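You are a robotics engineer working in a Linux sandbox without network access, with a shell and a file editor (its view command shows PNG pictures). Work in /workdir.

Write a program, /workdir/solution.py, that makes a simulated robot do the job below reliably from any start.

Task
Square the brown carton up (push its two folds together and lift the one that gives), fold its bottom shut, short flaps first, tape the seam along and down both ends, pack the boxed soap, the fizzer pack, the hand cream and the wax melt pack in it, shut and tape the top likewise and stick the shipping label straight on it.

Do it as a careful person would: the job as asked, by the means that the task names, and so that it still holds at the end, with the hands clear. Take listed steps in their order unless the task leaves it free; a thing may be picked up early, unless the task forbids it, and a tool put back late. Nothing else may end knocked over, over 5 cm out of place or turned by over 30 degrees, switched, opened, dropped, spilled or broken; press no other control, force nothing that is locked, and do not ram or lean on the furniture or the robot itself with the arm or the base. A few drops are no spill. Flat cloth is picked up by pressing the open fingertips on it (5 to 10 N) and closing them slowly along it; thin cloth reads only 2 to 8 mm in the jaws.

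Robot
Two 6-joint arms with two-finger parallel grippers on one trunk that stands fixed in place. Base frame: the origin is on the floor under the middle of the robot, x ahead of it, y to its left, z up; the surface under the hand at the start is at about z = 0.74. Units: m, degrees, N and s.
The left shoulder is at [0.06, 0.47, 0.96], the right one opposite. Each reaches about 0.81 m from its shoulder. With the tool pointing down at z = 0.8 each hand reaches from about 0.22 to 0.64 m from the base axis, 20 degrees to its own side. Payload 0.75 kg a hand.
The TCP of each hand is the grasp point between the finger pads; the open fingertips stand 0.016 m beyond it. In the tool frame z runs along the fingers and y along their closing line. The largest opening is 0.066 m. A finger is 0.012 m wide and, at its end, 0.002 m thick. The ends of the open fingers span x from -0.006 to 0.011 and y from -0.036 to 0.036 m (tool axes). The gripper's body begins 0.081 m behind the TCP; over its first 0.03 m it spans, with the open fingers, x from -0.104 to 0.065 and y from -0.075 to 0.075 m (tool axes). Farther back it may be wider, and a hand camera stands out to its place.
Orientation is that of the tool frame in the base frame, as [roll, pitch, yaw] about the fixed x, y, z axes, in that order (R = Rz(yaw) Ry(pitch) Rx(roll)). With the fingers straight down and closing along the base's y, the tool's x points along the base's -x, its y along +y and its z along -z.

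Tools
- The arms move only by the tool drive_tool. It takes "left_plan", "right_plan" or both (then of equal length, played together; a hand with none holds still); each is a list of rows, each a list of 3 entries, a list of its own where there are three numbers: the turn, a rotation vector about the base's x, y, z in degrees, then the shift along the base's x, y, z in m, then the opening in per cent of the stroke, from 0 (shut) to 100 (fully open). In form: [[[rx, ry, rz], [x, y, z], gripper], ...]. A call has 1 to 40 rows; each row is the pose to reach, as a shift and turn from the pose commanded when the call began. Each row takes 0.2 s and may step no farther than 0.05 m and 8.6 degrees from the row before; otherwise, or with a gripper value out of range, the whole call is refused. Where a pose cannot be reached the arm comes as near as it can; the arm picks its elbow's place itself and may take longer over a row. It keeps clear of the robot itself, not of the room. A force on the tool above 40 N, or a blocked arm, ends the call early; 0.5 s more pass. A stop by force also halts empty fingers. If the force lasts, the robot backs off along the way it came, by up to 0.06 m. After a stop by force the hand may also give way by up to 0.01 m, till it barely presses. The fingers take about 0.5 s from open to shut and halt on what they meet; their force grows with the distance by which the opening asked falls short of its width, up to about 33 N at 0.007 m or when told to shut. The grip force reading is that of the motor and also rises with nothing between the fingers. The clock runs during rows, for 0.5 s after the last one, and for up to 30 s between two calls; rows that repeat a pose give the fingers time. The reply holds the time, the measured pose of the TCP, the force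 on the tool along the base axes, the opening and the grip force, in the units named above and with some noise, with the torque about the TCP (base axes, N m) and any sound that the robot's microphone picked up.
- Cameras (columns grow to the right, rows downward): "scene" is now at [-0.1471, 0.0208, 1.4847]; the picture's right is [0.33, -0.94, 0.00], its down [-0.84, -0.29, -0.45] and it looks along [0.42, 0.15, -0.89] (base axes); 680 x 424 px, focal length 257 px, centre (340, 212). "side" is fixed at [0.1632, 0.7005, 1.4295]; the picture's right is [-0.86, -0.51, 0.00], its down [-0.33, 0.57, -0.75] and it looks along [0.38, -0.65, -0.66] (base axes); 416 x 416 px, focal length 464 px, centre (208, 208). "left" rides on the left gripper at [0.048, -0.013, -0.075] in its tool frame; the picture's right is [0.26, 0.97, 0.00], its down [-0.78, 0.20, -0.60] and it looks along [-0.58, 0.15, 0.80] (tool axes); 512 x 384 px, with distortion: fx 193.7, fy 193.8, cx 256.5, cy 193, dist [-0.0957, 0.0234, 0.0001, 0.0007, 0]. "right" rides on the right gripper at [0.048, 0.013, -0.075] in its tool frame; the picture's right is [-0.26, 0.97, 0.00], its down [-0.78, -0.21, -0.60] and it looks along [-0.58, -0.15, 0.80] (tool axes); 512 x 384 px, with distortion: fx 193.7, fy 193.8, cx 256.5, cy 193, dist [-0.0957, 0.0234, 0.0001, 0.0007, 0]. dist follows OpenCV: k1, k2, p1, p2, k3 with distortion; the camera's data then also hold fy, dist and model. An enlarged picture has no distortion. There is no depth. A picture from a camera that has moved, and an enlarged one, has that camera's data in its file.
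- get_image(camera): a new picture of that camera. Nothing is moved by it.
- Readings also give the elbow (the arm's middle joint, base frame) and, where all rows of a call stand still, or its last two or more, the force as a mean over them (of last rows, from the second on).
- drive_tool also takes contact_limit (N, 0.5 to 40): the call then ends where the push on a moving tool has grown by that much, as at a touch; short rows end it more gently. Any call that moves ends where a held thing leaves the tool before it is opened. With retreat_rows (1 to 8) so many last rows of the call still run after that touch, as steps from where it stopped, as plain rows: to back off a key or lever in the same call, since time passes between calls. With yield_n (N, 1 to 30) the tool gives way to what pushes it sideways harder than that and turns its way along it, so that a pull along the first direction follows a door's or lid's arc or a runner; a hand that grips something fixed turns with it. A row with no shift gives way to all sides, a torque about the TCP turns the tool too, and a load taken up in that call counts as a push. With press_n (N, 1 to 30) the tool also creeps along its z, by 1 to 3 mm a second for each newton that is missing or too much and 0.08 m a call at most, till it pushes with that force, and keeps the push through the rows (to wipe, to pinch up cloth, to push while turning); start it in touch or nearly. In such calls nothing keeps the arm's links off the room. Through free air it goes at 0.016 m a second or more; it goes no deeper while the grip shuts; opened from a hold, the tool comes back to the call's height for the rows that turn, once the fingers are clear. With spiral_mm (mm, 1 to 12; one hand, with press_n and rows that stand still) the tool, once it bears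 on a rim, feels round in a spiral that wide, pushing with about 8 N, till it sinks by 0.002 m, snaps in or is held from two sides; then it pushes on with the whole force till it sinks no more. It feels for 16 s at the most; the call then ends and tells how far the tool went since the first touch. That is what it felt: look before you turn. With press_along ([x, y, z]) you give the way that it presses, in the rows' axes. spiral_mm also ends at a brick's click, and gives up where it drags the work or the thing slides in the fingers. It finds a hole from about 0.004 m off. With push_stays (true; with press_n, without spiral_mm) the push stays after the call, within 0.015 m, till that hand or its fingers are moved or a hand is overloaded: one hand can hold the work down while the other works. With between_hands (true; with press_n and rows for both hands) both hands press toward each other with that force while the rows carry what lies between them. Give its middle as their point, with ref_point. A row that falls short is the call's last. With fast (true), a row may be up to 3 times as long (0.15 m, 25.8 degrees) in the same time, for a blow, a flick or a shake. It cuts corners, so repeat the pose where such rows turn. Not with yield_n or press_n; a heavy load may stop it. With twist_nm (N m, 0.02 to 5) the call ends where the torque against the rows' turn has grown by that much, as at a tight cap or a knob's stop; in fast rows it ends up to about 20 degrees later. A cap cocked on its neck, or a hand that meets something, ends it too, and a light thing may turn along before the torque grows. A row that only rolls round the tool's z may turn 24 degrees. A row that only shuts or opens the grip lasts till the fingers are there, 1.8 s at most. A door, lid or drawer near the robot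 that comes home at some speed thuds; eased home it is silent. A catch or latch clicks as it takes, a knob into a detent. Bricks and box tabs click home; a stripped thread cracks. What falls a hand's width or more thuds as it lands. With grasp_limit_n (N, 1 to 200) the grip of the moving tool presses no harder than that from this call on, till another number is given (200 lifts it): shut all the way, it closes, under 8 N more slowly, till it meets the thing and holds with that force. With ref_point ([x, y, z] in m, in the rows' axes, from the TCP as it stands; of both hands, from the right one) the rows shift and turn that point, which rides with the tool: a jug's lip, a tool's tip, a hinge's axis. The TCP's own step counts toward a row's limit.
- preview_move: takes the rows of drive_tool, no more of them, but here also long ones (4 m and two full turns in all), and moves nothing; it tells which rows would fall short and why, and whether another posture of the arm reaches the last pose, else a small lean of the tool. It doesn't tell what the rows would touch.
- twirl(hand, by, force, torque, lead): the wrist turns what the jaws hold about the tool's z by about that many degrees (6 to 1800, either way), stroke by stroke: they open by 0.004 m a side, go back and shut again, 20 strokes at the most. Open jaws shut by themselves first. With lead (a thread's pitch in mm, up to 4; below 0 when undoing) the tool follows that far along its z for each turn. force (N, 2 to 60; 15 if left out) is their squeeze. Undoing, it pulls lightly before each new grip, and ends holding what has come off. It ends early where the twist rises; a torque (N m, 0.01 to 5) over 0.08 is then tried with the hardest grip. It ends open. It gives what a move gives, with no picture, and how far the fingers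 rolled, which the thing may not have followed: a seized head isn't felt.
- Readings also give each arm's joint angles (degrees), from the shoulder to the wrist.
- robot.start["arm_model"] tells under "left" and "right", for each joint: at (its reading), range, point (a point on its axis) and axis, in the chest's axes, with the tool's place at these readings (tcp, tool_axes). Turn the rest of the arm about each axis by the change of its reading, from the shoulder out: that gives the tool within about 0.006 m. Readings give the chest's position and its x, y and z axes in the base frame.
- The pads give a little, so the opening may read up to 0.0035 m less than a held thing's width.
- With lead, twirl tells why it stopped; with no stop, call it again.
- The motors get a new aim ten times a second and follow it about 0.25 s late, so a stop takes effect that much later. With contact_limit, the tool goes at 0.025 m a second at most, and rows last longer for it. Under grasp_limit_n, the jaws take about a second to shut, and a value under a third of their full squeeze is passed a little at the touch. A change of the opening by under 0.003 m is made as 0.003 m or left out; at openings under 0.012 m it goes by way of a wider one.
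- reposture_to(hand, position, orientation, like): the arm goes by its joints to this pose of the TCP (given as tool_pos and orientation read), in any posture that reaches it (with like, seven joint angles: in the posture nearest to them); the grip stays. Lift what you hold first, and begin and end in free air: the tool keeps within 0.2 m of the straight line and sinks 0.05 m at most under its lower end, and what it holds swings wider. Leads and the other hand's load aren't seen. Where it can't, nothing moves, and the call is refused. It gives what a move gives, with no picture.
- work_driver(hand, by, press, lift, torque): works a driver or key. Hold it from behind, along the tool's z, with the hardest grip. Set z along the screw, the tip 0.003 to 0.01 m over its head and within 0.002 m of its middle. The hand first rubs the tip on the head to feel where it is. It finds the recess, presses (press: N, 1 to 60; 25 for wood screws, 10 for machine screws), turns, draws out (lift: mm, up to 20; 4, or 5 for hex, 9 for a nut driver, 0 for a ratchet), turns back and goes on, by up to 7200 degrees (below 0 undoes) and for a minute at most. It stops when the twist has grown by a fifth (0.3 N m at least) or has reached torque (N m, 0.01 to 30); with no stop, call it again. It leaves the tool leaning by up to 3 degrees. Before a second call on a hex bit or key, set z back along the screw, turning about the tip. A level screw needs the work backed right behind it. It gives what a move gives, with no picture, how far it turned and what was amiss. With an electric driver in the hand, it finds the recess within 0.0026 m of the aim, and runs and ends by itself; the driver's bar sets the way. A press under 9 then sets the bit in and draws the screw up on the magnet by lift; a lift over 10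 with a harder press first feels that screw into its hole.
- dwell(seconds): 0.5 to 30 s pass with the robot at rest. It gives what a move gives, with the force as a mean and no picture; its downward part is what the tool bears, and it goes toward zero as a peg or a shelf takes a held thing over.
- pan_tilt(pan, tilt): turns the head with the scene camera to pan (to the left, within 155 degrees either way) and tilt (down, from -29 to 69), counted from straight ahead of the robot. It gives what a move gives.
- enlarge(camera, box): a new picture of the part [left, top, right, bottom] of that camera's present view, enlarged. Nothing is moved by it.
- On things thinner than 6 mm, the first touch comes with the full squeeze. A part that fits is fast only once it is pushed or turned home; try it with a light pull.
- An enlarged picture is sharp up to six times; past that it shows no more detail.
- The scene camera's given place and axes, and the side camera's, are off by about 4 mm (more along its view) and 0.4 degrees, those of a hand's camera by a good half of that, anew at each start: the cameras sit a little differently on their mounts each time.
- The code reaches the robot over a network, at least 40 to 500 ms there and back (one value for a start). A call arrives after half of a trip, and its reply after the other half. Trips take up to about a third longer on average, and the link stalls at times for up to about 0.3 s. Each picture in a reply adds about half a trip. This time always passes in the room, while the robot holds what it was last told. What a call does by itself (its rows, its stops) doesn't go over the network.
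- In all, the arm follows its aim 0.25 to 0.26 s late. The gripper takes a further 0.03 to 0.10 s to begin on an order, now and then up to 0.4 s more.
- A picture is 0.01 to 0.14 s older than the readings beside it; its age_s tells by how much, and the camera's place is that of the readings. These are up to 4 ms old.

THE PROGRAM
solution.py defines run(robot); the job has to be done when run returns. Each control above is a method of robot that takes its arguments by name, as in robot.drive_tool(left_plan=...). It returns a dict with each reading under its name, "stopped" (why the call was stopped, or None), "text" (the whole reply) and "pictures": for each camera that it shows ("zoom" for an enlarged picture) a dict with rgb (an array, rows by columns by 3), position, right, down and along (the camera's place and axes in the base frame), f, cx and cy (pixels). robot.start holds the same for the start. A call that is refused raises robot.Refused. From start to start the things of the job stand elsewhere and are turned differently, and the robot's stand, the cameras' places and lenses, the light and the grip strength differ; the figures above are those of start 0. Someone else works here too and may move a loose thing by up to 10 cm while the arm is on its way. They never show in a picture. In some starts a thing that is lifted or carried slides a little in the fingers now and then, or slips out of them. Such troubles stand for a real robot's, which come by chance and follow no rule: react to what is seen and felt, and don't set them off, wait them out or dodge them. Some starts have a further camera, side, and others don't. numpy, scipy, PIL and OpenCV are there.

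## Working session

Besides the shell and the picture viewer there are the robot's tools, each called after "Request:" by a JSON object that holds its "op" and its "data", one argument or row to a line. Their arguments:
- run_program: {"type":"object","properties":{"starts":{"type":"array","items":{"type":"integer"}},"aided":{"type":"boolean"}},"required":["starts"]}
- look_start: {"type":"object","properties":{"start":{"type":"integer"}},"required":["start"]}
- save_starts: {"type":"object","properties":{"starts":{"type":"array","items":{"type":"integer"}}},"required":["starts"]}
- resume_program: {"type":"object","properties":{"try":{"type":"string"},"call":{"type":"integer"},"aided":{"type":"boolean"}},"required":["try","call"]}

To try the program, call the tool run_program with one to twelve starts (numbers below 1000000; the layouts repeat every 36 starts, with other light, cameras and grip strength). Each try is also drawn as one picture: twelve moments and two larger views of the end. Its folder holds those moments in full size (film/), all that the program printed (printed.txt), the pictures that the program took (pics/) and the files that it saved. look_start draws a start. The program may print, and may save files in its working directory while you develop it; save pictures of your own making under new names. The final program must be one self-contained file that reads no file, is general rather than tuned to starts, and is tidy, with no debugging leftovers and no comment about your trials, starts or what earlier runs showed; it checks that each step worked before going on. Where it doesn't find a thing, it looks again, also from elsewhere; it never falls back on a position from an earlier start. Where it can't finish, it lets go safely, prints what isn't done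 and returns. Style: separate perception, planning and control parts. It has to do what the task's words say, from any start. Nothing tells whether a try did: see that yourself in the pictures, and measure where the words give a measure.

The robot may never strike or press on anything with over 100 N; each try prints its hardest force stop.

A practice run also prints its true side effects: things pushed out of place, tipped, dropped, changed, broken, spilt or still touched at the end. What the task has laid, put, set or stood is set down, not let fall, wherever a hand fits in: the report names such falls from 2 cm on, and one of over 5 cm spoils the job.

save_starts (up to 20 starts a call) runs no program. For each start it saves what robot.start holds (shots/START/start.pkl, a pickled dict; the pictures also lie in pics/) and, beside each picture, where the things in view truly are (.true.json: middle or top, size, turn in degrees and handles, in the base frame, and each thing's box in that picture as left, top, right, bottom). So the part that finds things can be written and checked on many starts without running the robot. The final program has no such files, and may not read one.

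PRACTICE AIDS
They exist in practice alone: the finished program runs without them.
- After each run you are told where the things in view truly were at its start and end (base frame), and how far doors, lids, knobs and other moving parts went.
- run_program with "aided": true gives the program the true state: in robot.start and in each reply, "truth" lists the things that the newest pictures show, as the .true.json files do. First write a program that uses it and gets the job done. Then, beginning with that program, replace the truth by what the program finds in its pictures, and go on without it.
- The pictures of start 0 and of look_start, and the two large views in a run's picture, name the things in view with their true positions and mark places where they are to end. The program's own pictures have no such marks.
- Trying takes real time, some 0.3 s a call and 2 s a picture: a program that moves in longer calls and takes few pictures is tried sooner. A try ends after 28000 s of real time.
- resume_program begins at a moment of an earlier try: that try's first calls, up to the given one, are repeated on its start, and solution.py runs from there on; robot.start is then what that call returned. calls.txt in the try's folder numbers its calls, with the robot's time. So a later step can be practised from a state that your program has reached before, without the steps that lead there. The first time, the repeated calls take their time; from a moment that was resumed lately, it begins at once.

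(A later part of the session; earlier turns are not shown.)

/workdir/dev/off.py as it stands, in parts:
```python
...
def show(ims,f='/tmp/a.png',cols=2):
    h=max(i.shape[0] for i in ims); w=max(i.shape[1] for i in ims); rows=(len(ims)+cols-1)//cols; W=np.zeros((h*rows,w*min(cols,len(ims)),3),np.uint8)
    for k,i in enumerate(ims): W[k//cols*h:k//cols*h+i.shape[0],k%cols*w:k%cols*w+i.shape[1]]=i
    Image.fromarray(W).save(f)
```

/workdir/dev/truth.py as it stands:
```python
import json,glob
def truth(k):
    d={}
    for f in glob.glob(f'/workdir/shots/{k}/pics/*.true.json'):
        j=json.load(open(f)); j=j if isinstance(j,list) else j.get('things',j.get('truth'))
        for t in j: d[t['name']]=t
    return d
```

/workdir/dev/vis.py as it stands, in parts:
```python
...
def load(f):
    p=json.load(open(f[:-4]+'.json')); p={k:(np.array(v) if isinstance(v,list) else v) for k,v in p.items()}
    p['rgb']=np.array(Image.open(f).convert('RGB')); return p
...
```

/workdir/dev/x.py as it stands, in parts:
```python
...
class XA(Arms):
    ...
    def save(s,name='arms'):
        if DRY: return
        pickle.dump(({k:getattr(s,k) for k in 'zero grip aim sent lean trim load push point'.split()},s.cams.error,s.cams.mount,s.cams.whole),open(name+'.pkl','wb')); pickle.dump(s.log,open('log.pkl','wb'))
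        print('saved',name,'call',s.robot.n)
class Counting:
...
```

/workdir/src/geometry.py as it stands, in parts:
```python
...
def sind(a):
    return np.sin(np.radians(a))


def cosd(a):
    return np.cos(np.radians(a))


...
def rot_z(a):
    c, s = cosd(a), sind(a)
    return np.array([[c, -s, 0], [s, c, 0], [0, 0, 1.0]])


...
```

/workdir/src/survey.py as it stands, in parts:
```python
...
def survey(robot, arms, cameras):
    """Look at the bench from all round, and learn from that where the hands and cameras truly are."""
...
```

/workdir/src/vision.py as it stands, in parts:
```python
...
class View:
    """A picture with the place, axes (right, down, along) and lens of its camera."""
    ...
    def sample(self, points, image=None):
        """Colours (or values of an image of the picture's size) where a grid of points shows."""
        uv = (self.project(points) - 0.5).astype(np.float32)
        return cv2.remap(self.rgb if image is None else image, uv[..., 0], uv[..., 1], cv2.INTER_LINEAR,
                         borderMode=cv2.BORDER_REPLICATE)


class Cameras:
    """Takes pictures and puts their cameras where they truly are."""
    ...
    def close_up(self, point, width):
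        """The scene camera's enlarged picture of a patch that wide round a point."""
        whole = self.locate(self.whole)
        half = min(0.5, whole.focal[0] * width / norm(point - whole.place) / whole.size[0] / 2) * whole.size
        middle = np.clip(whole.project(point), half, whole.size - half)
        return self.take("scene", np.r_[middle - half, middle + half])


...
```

```bash
cd /workdir
cat > /tmp/g.py <<'E'
import sys; sys.path.insert(0,'/workdir/dev')
from x import *
from truth import truth
from scipy.ndimage import gaussian_filter
out={}
H=np.array([[x,y,.015] for x in np.linspace(-.15,-.028,14) for y in(-.024,-.0175,-.011)]+[[.037+r*cosd(a),.009+r*sind(a),.029] for r in(.01,.02,.03) for a in range(0,360,30)])
N=np.array([[x,y,.015] for x in np.linspace(-.15,-.028,14) for y in(.005,)]+[[-.17,-.0175,.015]]*4+[[.037+.046*cosd(a),.009+.046*sind(a),.029] for a in range(0,360,20)])
for k in range(23):
    st=pickle.load(open(f'/workdir/shots/{k}/start.pkl','rb')); V=[View(n,p) for n,p in st['pictures'].items() if n in('scene','side')]
    g=np.stack(np.meshgrid(np.arange(.48,.78,.005),np.arange(-.28,.16,.005),indexing='ij'),-1).reshape(-1,2); best=(-9,)
    M=[]
    for v in V:
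        c=v.rgb.astype(np.float32)+1; M.append(gaussian_filter(((c[...,1]/c[...,0]<.4)&(c[...,0]>70)&(c[...,2]/c[...,1]<1.25)&(c[...,2]/c[...,1]>.6)).astype(np.float32),1))
    for yaw in range(-120,-59,3):
        C=np.c_[g,np.full(len(g),.769)][:,None]; s=sum(v.sample(C+H@rot_z(yaw).T,m).mean(1)-.5*v.sample(C+N@rot_z(yaw).T,m).mean(1) for v,m in zip(V,M))/len(V)
        i=s.argmax(); best=max(best,(s[i],*g[i],yaw))
    out[k]=best[1:]; d=truth(k)
    print(k,np.round(best,2)[[1,2,3,0]],{round(t['centre'][2],3) for n,t in d.items() if n=='shipping label'},end=' ; ' if k%2==0 else '\n')
pickle.dump(out,open('/workdir/dev/guns.pkl','wb'))
E
python3 /tmp/g.py; echo; cat runs/030_start2/solution.py runs/039_start2/solution.py
```

```text
0 [  0.69  -0.01 -93.     0.49] {0.815} ; 1 [   0.65    0.12 -105.      0.08] {0.815}
2 [  0.61  -0.01 -63.     0.09] {0.815} ; 3 [  0.59  -0.18 -90.     0.43] {0.815}
4 [  0.59  -0.11 -93.     0.46] {0.815} ; 5 [  0.58  -0.17 -96.     0.23] {0.815}
6 [  0.64  -0.07 -90.     0.46] {0.815} ; 7 [  0.55  -0.04 -90.     0.46] {0.815}
8 [  0.64  -0.02 -90.     0.19] {0.815} ; 9 [  0.7    0.   -84.     0.48] {0.815}
10 [  0.66  -0.14 -90.     0.65] {0.815} ; 11 [   0.64   -0.16 -105.      0.15] {0.815}
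12 [  0.66  -0.13 -75.     0.39] {0.815} ; 13 [  0.6    0.02 -93.     0.48] {0.815}
14 [  0.59  -0.18 -87.     0.4 ] {0.815} ; 15 [  0.59  -0.16 -90.     0.43] {0.815}
16 [  0.59  -0.17 -90.     0.51] {0.815} ; 17 [  0.62  -0.07 -93.     0.62] {0.815}
18 [  0.59  -0.12 -87.     0.63] {0.815} ; 19 [   0.57   -0.08 -102.      0.49] {0.815}
20 [  0.61  -0.14 -72.     0.12] {0.815} ; 21 [   0.61   -0.01 -105.      0.39] {0.815}
22 [  0.55  -0.17 -87.     0.66] {0.815} ; 
import sys; sys.path.insert(0,'/workdir/dev')
from x import *
def run(robot):
    b,c=resume(robot,'026_start2','s',45)
    c0=np.array([.343,.183,TABLE]); ex=rot_z(-87)@X
    c1=np.array([.323,.165,TABLE]); e1=-Y
    def pts(c0,ex,h,F=0):
        L=tilt_frame(ex,10); R=tilt_frame(-ex,25)
        return (at(c0-.06*ex+Z*(h+.008),L),L,0,-Z*F),(at(c0+.21*ex+Z*(h+.010),R),R,0,-Z*F)
    l,r=pts(c0,ex,.06); b.travel(left=[l],right=[r])
    l,r=pts(c0,ex,.015); b.move(left=[l],right=[r]); b.settle(*HANDS)
    l,r=zip(pts(c0,ex,0,4),pts(c1,e1,0,4),pts(c1,e1,0.003,0),pts(c1,e1,.03)); b.move(left=l,right=r,step=.01)
    c.close_up(c1+.07*e1,.55); b.state('slid'); b.save('slid')
    c0,ex=flat_pose(b)
    L=thin_frame(ex,32,-X); R=thin_frame(-ex,12,-X)
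    TL=np.array([.0015,-.002,.016]); TR=np.array([.0015,-.033,.016])
    PL=c0-.11*ex; PR=c0+.26*ex
    b.move(left=[(at(PL-.012*ex+.03*Z,L,TL),L)],right=[(at(PR+.012*ex+.03*Z,R,TR),R,100)])
    b.move(left=[(at(PL-.008*ex+.006*Z,L,TL),L)],right=[(at(PR+.010*ex+.006*Z,R,TR),R)],step=.01); b.settle(*HANDS)
    b.move(left=[(at(PL-.008*ex+.001*Z,L,TL),L,0,-Z*3)],right=[(at(PR+.010*ex-.001*Z,R,TR),R,100,-Z*3)],step=.003)
    b.rep('left'); b.rep('right')
    zl=(b.pose('left')[0]+b.pose('left')[1]@TL)[2]-TABLE; zr=(b.pose('right')[0]+b.pose('right')[1]@TR)[2]-TABLE; print('touch',zl,zr)
    b.move(left=[(at(PL-.008*ex+(zl+.0014)*Z,L,TL),L,0,0*Z)],right=[(at(PR+.010*ex+(zr+.008)*Z,R,TR),R,100,0*Z)],step=.003); b.settle(*HANDS,tolerance=.0005)
    b.rep('left'); b.rep('right')
    def row(th,F,up=0):
        P=c0+.11*ex+.15*(cosd(th)*ex+sind(th)*Z)+(zr+.0028+up)*Z; d=unit(P-PL-.0035*Z)
        Rr=thin_frame(-ex,12+np.clip(th-20,0,60)/6,-X)
        return dict(left=[(at(PL+(zl+.0014)*Z,L,TL),L,0,F*(d@ex)*ex)],right=[(at(P,Rr,TR),Rr,100,-F*d)])
    for th,F,up in[(2,2,0),(2,12,0),(10,12,.003),(10,16,.003),(10,20,.003),(10,24,.003),(10,28,.003),(20,20,.005),(30,16,.005),(45,12,.005),(60,9,.005),(80,8,.005)]:
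        ok=b.move(**row(th,F,up),step=.005,hold=2)
        c.close_up(c0+.07*ex+.03*Z,.5); b.state(f'th{th} F{F}'); b.rep('left'); b.rep('right')
        if not ok or norm(b.pose('right')[0]-b.aimed('right')[0])>.025: break
    b.save()
import sys; sys.path.insert(0,'/workdir/dev')
from x import *
def run(robot):
    b,c=resume(robot,'030_start2','arms',89)
    c0,ex=np.array([.326,.161,TABLE]),rot_z(-91)@X
    TR=np.array([.0015,-.033,.016])
    def row(c0,th,V,H,up=0):
        P=c0+.11*ex+.15*(cosd(th)*ex+sind(th)*Z)+(.0035+up)*Z; Rr=thin_frame(-ex,22+np.clip(th-80,0,55)*.25,-X)
        return (at(P,Rr,TR),Rr,100,-V*Z-H*ex)
    def look(tag):
        c.close_up(c0+.06*Z,.5); b.state(tag); b.rep('right')
    p,R=b.aimed('left'); d=.07*ex
    b.move(left=[(p+d,R,0,4*ex)],right=[row(c0+d,80,3,4)],step=.008,hold=2); c0=c0+d; look('shift')
    b.move(right=[row(c0,82,13,3)],step=.004); look('press')
    p,R=b.aimed('left')
    b.move(left=[(p,R,0,0*Z),(p-.05*ex+.005*Z,R),(p-.14*ex+.04*Z,R)],step=.015); look('left off')
    V=lambda t:np.interp(t,[80,100,115,135],[13,13,9,6]); H=lambda t:np.interp(t,[80,100,120,135],[3,2,0,-1])
    for a,e in((84,105),(108,120),(123,135)):
        b.move(right=[row(c0,t,V(t),H(t)) for t in np.arange(a,e+1,3)],step=.006,hold=2); look(e)
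    b.move(right=[row(c0,t,0,0,up) for t,up in[(130,0),(120,.001),(110,.002),(100,.004)]],step=.006,hold=2); look('back')
    p,R=b.aimed('right'); b.move(right=[(p+.03*Z+.015*ex,R)],step=.006,hold=2); look('free')
    b.reply=b.robot.dwell(seconds=10); look('10s')
    b.save()
```

```bash
cd /workdir
cat > solution.py <<'E'
import sys; sys.path.insert(0,'/workdir/dev')
from x import *
def run(robot):
    robot=Counting(robot); b=XA(robot); robot.arms=b; c=Cameras(robot,b); b.cams=c
    seen={}
    take=c.take
    def tk(*a,**k):
        v=take(*a,**k); v.truth=b.truth; seen.update({t['name']:t for t in b.truth or []}); return v
    c.take=tk
    views,support=survey(robot,b,c); print(support)
    extra=[c.close_up(np.array(p),w) for p,w in [((.35,.05,.74),.7),((.62,-.05,.77),.55),((.58,.3,.76),.55),((.37,-.24,.8),.4)]]
    pickle.dump((views,extra,seen),open('views.pkl','wb')); b.save('s')
E
```

```text
(no output)
```

Request:
{"op": "run_program", "data": {
  "starts": [1,9,11,18,22],
  "aided": true
}}

```text
start 1: the program ran to its end; ended at 98 s after 47 calls; force stops 0; side effects: none; picture: runs/066_start1/film.png
truly, at the start (base frame, m): brown carton middle [0.422, 0.118, 0.742], turned -104.0 degrees; boxed soap middle [0.525, 0.412, 0.763], turned -163.0 degrees; brown carton inside top [0.378, 0.129, 0.818], turned -104.0 degrees; fizzer pack middle [0.426, 0.382, 0.767], turned -163.0 degrees; hand cream middle [0.547, 0.333, 0.764], turned -163.0 degrees; wax melt pack middle [0.446, 0.305, 0.761], turned -163.0 degrees; shipping label middle [0.323, -0.207, 0.815], turned -94.0 degrees; brown carton back bottom flap middle [0.298, -0.006, 0.751], turned to 0.0 degrees (shut 90.0, open 0.0); brown carton back wall middle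 [0.385, -0.028, 0.751], turned to 178.0 degrees (shut 90.0, open 0.0); brown carton front bottom flap middle [0.335, 0.14, 0.742], turned to 0.0 degrees (shut 90.0, open 0.0); brown carton back top flap middle [0.471, -0.05, 0.751], turned to 0.0 degrees (shut 90.0, open 0.0); brown carton left bottom flap middle [0.348, 0.173, 0.748], turned to 0.0 degrees (shut 90.0, open 0.0); label feeder middle [0.349, -0.208, 0.777], turned -94.0 degrees; pink rosette middle [0.538, 0.524, 0.786], turned -90.0 degrees; brown carton left wall middle [0.43, 0.152, 0.748], turned to 2.0 degrees (shut 90.0, open 0.0); order board middle [0.487, 0.359, 0.744], turned -163.0 degrees
truly, at the end (base frame, m): brown carton middle [0.422, 0.118, 0.742], turned -104.0 degrees; boxed soap middle [0.525, 0.412, 0.763], turned -163.0 degrees; brown carton inside top [0.378, 0.129, 0.818], turned -104.0 degrees; fizzer pack middle [0.426, 0.382, 0.767], turned -163.0 degrees; hand cream middle [0.547, 0.333, 0.764], turned -163.0 degrees; wax melt pack middle [0.446, 0.305, 0.761], turned -163.0 degrees; shipping label middle [0.323, -0.207, 0.815], turned -94.0 degrees; pink rosette middle [0.538, 0.524, 0.786], turned -90.0 degrees; hat box price card middle [0.612, 0.52, 0.783], turned -90.0 degrees; green foam riser middle [0.618, 0.627, 0.777], turned -90.0 degrees; greeting card pick middle [0.678, 0.522, 0.805], turned -90.0 degrees
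truly, parts that move: brown carton back bottom flap turns from 90 (shut) to 0 (open) degrees: 0 at the start, 0 to 0 on the way, 0 at the end; brown carton back wall turns from 90 (shut) to 0 (open) degrees: 178 at the start, 178 to 178 on the way, 178 at the end; brown carton front bottom flap turns from 90 (shut) to 0 (open) degrees: 0 at the start, 0 to 0 on the way, 0 at the end; brown carton back top flap turns from 90 (shut) to 0 (open) degrees: 0 at the start, 0 to 0 on the way, 0 at the end; brown carton left bottom flap turns from 90 (shut) to 0 (open) degrees: 0 at the start, 0 to 0 on the way, 0 at the end; brown carton left wall turns from 90 (shut) to 0 (open) degrees: 2 at the start, 2 to 2 on the way, 2 at the end; brown carton left top flap turns from 90 (shut) to 0 (open) degrees: 0 at the start, 0 to 0 on the way, 0 at the end; brown carton front top flap turns from 90 (shut) to 0 (open) degrees: 0 at the start, 0 to 0 on the way, 0 at the end
[ 40  10   1   0   0   3  68  23  20 117  90  94  18  20  61  79  68  83  86  89  61  28]
saved s call 47

start 9: the program ran to its end; ended at 112 s after 47 calls; force stops 0; side effects: none; picture: runs/066_start9/film.png
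truly, at the start (base frame, m): brown carton middle [0.416, 0.23, 0.742], turned -79.0 degrees; boxed soap middle [0.674, 0.38, 0.763], turned -98.0 degrees; brown carton inside top [0.372, 0.222, 0.818], turned -79.0 degrees; fizzer pack middle [0.66, 0.277, 0.767], turned -98.0 degrees; hand cream middle [0.755, 0.367, 0.764], turned -98.0 degrees; wax melt pack middle [0.739, 0.263, 0.761], turned -98.0 degrees; shipping label middle [0.42, -0.164, 0.815], turned -83.0 degrees; brown carton back bottom flap middle [0.356, 0.067, 0.751], turned to 0.0 degrees (shut 90.0, open 0.0); brown carton back wall middle [0.444, 0.083, 0.751], turned to 178.0 degrees (shut 90.0, open 0.0); brown carton front bottom flap middle [0.328, 0.214, 0.742], turned to 0.0 degrees (shut 90.0, open 0.0); brown carton left bottom flap middle [0.326, 0.249, 0.748], turned to 0.0 degrees (shut 90.0, open 0.0); label feeder middle [0.446, -0.161, 0.777], turned -83.0 degrees; brown carton back top flap middle [0.531, 0.1, 0.751], turned to 0.0 degrees (shut 90.0, open 0.0); brown carton left wall middle [0.409, 0.265, 0.748], turned to 2.0 degrees (shut 90.0, open 0.0); brown carton left top flap middle [0.492, 0.281, 0.748], turned to 0.0 degrees (shut 90.0, open 0.0); brown carton front top flap middle [0.503, 0.247, 0.742], turned to 0.0 degrees (shut 90.0, open 0.0)
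truly, at the end (base frame, m): brown carton middle [0.416, 0.23, 0.742], turned -79.0 degrees; boxed soap middle [0.674, 0.38, 0.763], turned -98.0 degrees; brown carton inside top [0.372, 0.222, 0.818], turned -79.0 degrees; fizzer pack middle [0.66, 0.277, 0.767], turned -98.0 degrees; hand cream middle [0.755, 0.367, 0.764], turned -98.0 degrees; wax melt pack middle [0.739, 0.263, 0.761], turned -98.0 degrees; shipping label middle [0.42, -0.164, 0.815], turned -83.0 degrees; pink rosette middle [0.588, 0.574, 0.786], turned -90.0 degrees; hat box price card middle [0.662, 0.57, 0.783], turned -90.0 degrees
truly, parts that move: brown carton back bottom flap turns from 90 (shut) to 0 (open) degrees: 0 at the start, 0 to 0 on the way, 0 at the end; brown carton back wall turns from 90 (shut) to 0 (open) degrees: 178 at the start, 178 to 178 on the way, 178 at the end; brown carton front bottom flap turns from 90 (shut) to 0 (open) degrees: 0 at the start, 0 to 0 on the way, 0 at the end; brown carton left bottom flap turns from 90 (shut) to 0 (open) degrees: 0 at the start, 0 to 0 on the way, 0 at the end; brown carton back top flap turns from 90 (shut) to 0 (open) degrees: 0 at the start, 0 to 0 on the way, 0 at the end; brown carton left wall turns from 90 (shut) to 0 (open) degrees: 2 at the start, 2 to 2 on the way, 2 at the end; brown carton left top flap turns from 90 (shut) to 0 (open) degrees: 0 at the start, 0 to 0 on the way, 0 at the end; brown carton front top flap turns from 90 (shut) to 0 (open) degrees: 0 at the start, 0 to 0 on the way, 0 at the end
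[ 44   0   0   0   0   0  72  36  27 102  71  86  24   7  84  69  60  94  90  95  70  31]
saved s call 47

start 11: the program ran to its end; ended at 115 s after 47 calls; force stops 0; side effects: none; picture: runs/066_start11/film.png
truly, at the start (base frame, m): brown carton middle [0.413, 0.078, 0.742], turned -84.0 degrees; boxed soap middle [0.683, 0.194, 0.763], turned 121.0 degrees; brown carton inside top [0.369, 0.074, 0.818], turned -84.0 degrees; fizzer pack middle [0.63, 0.283, 0.767], turned 121.0 degrees; hand cream middle [0.612, 0.154, 0.764], turned 121.0 degrees; wax melt pack middle [0.56, 0.245, 0.761], turned 121.0 degrees; shipping label middle [0.361, -0.267, 0.815], turned -103.0 degrees; brown carton back bottom flap middle [0.339, -0.08, 0.751], turned to 0.0 degrees (shut 90.0, open 0.0); pink rosette middle [0.538, 0.474, 0.786], turned -90.0 degrees; brown carton back wall middle [0.428, -0.071, 0.751], turned to 178.0 degrees (shut 90.0, open 0.0); brown carton front bottom flap middle [0.325, 0.069, 0.742], turned to 0.0 degrees (shut 90.0, open 0.0); brown carton left bottom flap middle [0.325, 0.105, 0.748], turned to 0.0 degrees (shut 90.0, open 0.0); brown carton left wall middle [0.41, 0.113, 0.748], turned to 2.0 degrees (shut 90.0, open 0.0); label feeder middle [0.386, -0.272, 0.777], turned -103.0 degrees; brown carton left top flap middle [0.494, 0.121, 0.748], turned to 0.0 degrees (shut 90.0, open 0.0); hat box price card middle [0.612, 0.47, 0.783], turned -90.0 degrees
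truly, at the end (base frame, m): brown carton middle [0.413, 0.078, 0.742], turned -84.0 degrees; boxed soap middle [0.683, 0.194, 0.763], turned 121.0 degrees; brown carton inside top [0.369, 0.074, 0.818], turned -84.0 degrees; fizzer pack middle [0.63, 0.283, 0.767], turned 121.0 degrees; hand cream middle [0.612, 0.154, 0.764], turned 121.0 degrees; wax melt pack middle [0.56, 0.245, 0.761], turned 121.0 degrees; shipping label middle [0.361, -0.267, 0.815], turned -103.0 degrees; pink rosette middle [0.538, 0.474, 0.786], turned -90.0 degrees; hat box price card middle [0.612, 0.47, 0.783], turned -90.0 degrees; green foam riser middle [0.618, 0.577, 0.777], turned -90.0 degrees
truly, parts that move: brown carton back bottom flap turns from 90 (shut) to 0 (open) degrees: 0 at the start, 0 to 0 on the way, 0 at the end; brown carton back wall turns from 90 (shut) to 0 (open) degrees: 178 at the start, 178 to 178 on the way, 178 at the end; brown carton front bottom flap turns from 90 (shut) to 0 (open) degrees: 0 at the start, 0 to 0 on the way, 0 at the end; brown carton left bottom flap turns from 90 (shut) to 0 (open) degrees: 0 at the start, 0 to 0 on the way, 0 at the end; brown carton left wall turns from 90 (shut) to 0 (open) degrees: 2 at the start, 2 to 2 on the way, 2 at the end; brown carton left top flap turns from 90 (shut) to 0 (open) degrees: 0 at the start, 0 to 0 on the way, 0 at the end; brown carton front top flap turns from 90 (shut) to 0 (open) degrees: 0 at the start, 0 to 0 on the way, 0 at the end; brown carton back top flap turns from 90 (shut) to 0 (open) degrees: 0 at the start, 0 to 0 on the way, 0 at the end
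[ 48  10   6   0   6   2  91  55  50 129 100 116  49  10  70  86  89 113 108  95  92  36]
saved s call 47

start 18: the program ran to its end; ended at 106 s after 47 calls; force stops 0; side effects: none; picture: runs/066_start18/film.png
truly, at the start (base frame, m): brown carton middle [0.353, 0.065, 0.742], turned -90.0 degrees; boxed soap middle [0.647, 0.138, 0.763], turned 80.0 degrees; brown carton inside top [0.308, 0.065, 0.818], turned -90.0 degrees; fizzer pack middle [0.665, 0.24, 0.767], turned 80.0 degrees; hand cream middle [0.567, 0.154, 0.764], turned 80.0 degrees; wax melt pack middle [0.587, 0.257, 0.761], turned 80.0 degrees; shipping label middle [0.333, -0.275, 0.815], turned -90.0 degrees; pink rosette middle [0.487, 0.474, 0.786], turned -90.0 degrees; hat box price card middle [0.561, 0.47, 0.783], turned -90.0 degrees; greeting card pick middle [0.628, 0.472, 0.805], turned -90.0 degrees; order board middle [0.617, 0.196, 0.744], turned 80.0 degrees; red soap rose middle [0.699, 0.467, 0.789], turned -90.0 degrees; brown carton left top flap middle [0.438, 0.1, 0.748], turned to 0.0 degrees (shut 90.0, open 0.0); brown carton back bottom flap middle [0.264, -0.085, 0.751], turned to 0.0 degrees (shut 90.0, open 0.0); brown carton back wall middle [0.353, -0.085, 0.751], turned to 178.0 degrees (shut 90.0, open 0.0); brown carton right bottom flap middle [0.268, -0.12, 0.744], turned to -0.0 degrees (shut 90.0, open 0.0)
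truly, at the end (base frame, m): brown carton middle [0.353, 0.065, 0.742], turned -90.0 degrees; boxed soap middle [0.647, 0.138, 0.763], turned 80.0 degrees; brown carton inside top [0.308, 0.065, 0.818], turned -90.0 degrees; fizzer pack middle [0.665, 0.24, 0.767], turned 80.0 degrees; hand cream middle [0.567, 0.154, 0.764], turned 80.0 degrees; wax melt pack middle [0.587, 0.257, 0.761], turned 80.0 degrees; shipping label middle [0.333, -0.275, 0.815], turned -90.0 degrees; pink rosette middle [0.487, 0.474, 0.786], turned -90.0 degrees; hat box price card middle [0.561, 0.47, 0.783], turned -90.0 degrees; green foam riser middle [0.568, 0.577, 0.777], turned -90.0 degrees; greeting card pick middle [0.628, 0.472, 0.805], turned -90.0 degrees; pink hat box middle [0.586, 0.78, 0.781], turned -90.0 degrees
truly, parts that move: brown carton left top flap turns from 90 (shut) to 0 (open) degrees: 0 at the start, 0 to 0 on the way, 0 at the end; brown carton back bottom flap turns from 90 (shut) to 0 (open) degrees: 0 at the start, 0 to 0 on the way, 0 at the end; brown carton back wall turns from 90 (shut) to 0 (open) degrees: 178 at the start, 178 to 178 on the way, 178 at the end; brown carton right bottom flap turns from 90 (shut) to 0 (open) degrees: -0 at the start, -0 to -0 on the way, -0 at the end; brown carton front top flap turns from 90 (shut) to 0 (open) degrees: 0 at the start, 0 to 0 on the way, 0 at the end; brown carton left wall turns from 90 (shut) to 0 (open) degrees: 2 at the start, 2 to 2 on the way, 2 at the end; brown carton left bottom flap turns from 90 (shut) to 0 (open) degrees: 0 at the start, 0 to 0 on the way, 0 at the end; brown carton front bottom flap turns from 90 (shut) to 0 (open) degrees: 0 at the start, 0 to 0 on the way, 0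 at the end
[ 60  13   9   0   6   0  52  48  50  82  48 111  45  28  72  60  64 104  73  84  64  32]
saved s call 47

start 22: the program ran to its end; ended at 109 s after 47 calls; force stops 0; side effects: none; picture: runs/066_start22/film.png
truly, at the start (base frame, m): brown carton middle [0.299, -0.011, 0.742], turned -82.0 degrees; boxed soap middle [0.381, 0.242, 0.763], turned -31.0 degrees; brown carton inside top [0.255, -0.017, 0.818], turned -82.0 degrees; fizzer pack middle [0.47, 0.188, 0.767], turned -31.0 degrees; hand cream middle [0.425, 0.311, 0.764], turned -31.0 degrees; wax melt pack middle [0.514, 0.254, 0.761], turned -31.0 degrees; shipping label middle [0.328, -0.334, 0.815], turned -90.0 degrees; brown carton back wall middle [0.32, -0.159, 0.751], turned to 178.0 degrees (shut 90.0, open 0.0); order board middle [0.446, 0.249, 0.744], turned -31.0 degrees; brown carton back top flap middle [0.407, -0.147, 0.751], turned to 0.0 degrees (shut 90.0, open 0.0); pink rosette middle [0.438, 0.424, 0.786], turned -90.0 degrees; brown carton front top flap middle [0.387, 0.001, 0.742], turned to 0.0 degrees (shut 90.0, open 0.0); brown carton left wall middle [0.294, 0.024, 0.748], turned to 2.0 degrees (shut 90.0, open 0.0); brown carton left top flap middle [0.378, 0.036, 0.748], turned to 0.0 degrees (shut 90.0, open 0.0); brown carton back bottom flap middle [0.232, -0.172, 0.751], turned to 0.0 degrees (shut 90.0, open 0.0); hat box price card middle [0.512, 0.42, 0.783], turned -90.0 degrees
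truly, at the end (base frame, m): brown carton middle [0.299, -0.011, 0.742], turned -82.0 degrees; boxed soap middle [0.381, 0.242, 0.763], turned -31.0 degrees; brown carton inside top [0.255, -0.017, 0.818], turned -82.0 degrees; fizzer pack middle [0.47, 0.188, 0.767], turned -31.0 degrees; hand cream middle [0.425, 0.311, 0.764], turned -31.0 degrees; wax melt pack middle [0.514, 0.254, 0.761], turned -31.0 degrees; shipping label middle [0.328, -0.334, 0.815], turned -90.0 degrees; pink rosette middle [0.438, 0.424, 0.786], turned -90.0 degrees; green foam riser middle [0.518, 0.527, 0.777], turned -90.0 degrees; greeting card pick middle [0.578, 0.422, 0.805], turned -90.0 degrees; hat box price card middle [0.512, 0.42, 0.783], turned -90.0 degrees; pink hat box middle [0.536, 0.73, 0.781], turned -90.0 degrees; label feeder middle [0.354, -0.334, 0.777], turned -90.0 degrees; pink soap rose middle [0.651, 0.552, 0.789], turned -90.0 degrees; pink soap rose middle [0.45, 0.908, 0.789], turned -90.0 degrees; trimmings board middle [0.548, 0.485, 0.759], turned -90.0 degrees
truly, parts that move: brown carton back wall turns from 90 (shut) to 0 (open) degrees: 178 at the start, 178 to 178 on the way, 178 at the end; brown carton back top flap turns from 90 (shut) to 0 (open) degrees: 0 at the start, 0 to 0 on the way, 0 at the end; brown carton front top flap turns from 90 (shut) to 0 (open) degrees: 0 at the start, 0 to 0 on the way, 0 at the end; brown carton left wall turns from 90 (shut) to 0 (open) degrees: 2 at the start, 2 to 2 on the way, 2 at the end; brown carton left top flap turns from 90 (shut) to 0 (open) degrees: 0 at the start, 0 to 0 on the way, 0 at the end; brown carton back bottom flap turns from 90 (shut) to 0 (open) degrees: 0 at the start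, 0 to 0 on the way, 0 at the end; brown carton left bottom flap turns from 90 (shut) to 0 (open) degrees: 0 at the start, 0 to 0 on the way, 0 at the end; brown carton front bottom flap turns from 90 (shut) to 0 (open) degrees: 0 at the start, 0 to 0 on the way, 0 at the end
[ 96  23   4   3  11   3  80  68  76 177  96 162  81  41  94  90  93 100 128 115  93  66]
saved s call 47
```

```bash
cd /workdir
cat > /tmp/v.py <<'E'
import sys; sys.path.insert(0,'/workdir/dev')
from off import *
ims=[]
for k in (1,9,11,18,22):
    views,extra,tr=pickle.load(open(f'/workdir/runs/066_start{k}/views.pkl','rb'))
    ims+=[cv2.resize(v.rgb,None,fx=.68,fy=.68,interpolation=cv2.INTER_AREA) for v in extra]
    print(k,{n:(t['centre'],t['yaw']) for n,t in tr.items() if 'gun' in n})
show(ims,cols=4)
E
python3 /tmp/v.py
```

```text
1 {'red tape gun': ([0.668, -0.041, 0.769], -103.0)}
9 {'red tape gun': ([0.695, -0.002, 0.769], -85.0)}
11 {'red tape gun': ([0.637, -0.159, 0.769], -102.0)}
18 {'red tape gun': ([0.588, -0.123, 0.769], -90.0)}
22 {'red tape gun': ([0.544, -0.169, 0.769], -87.0)}
```

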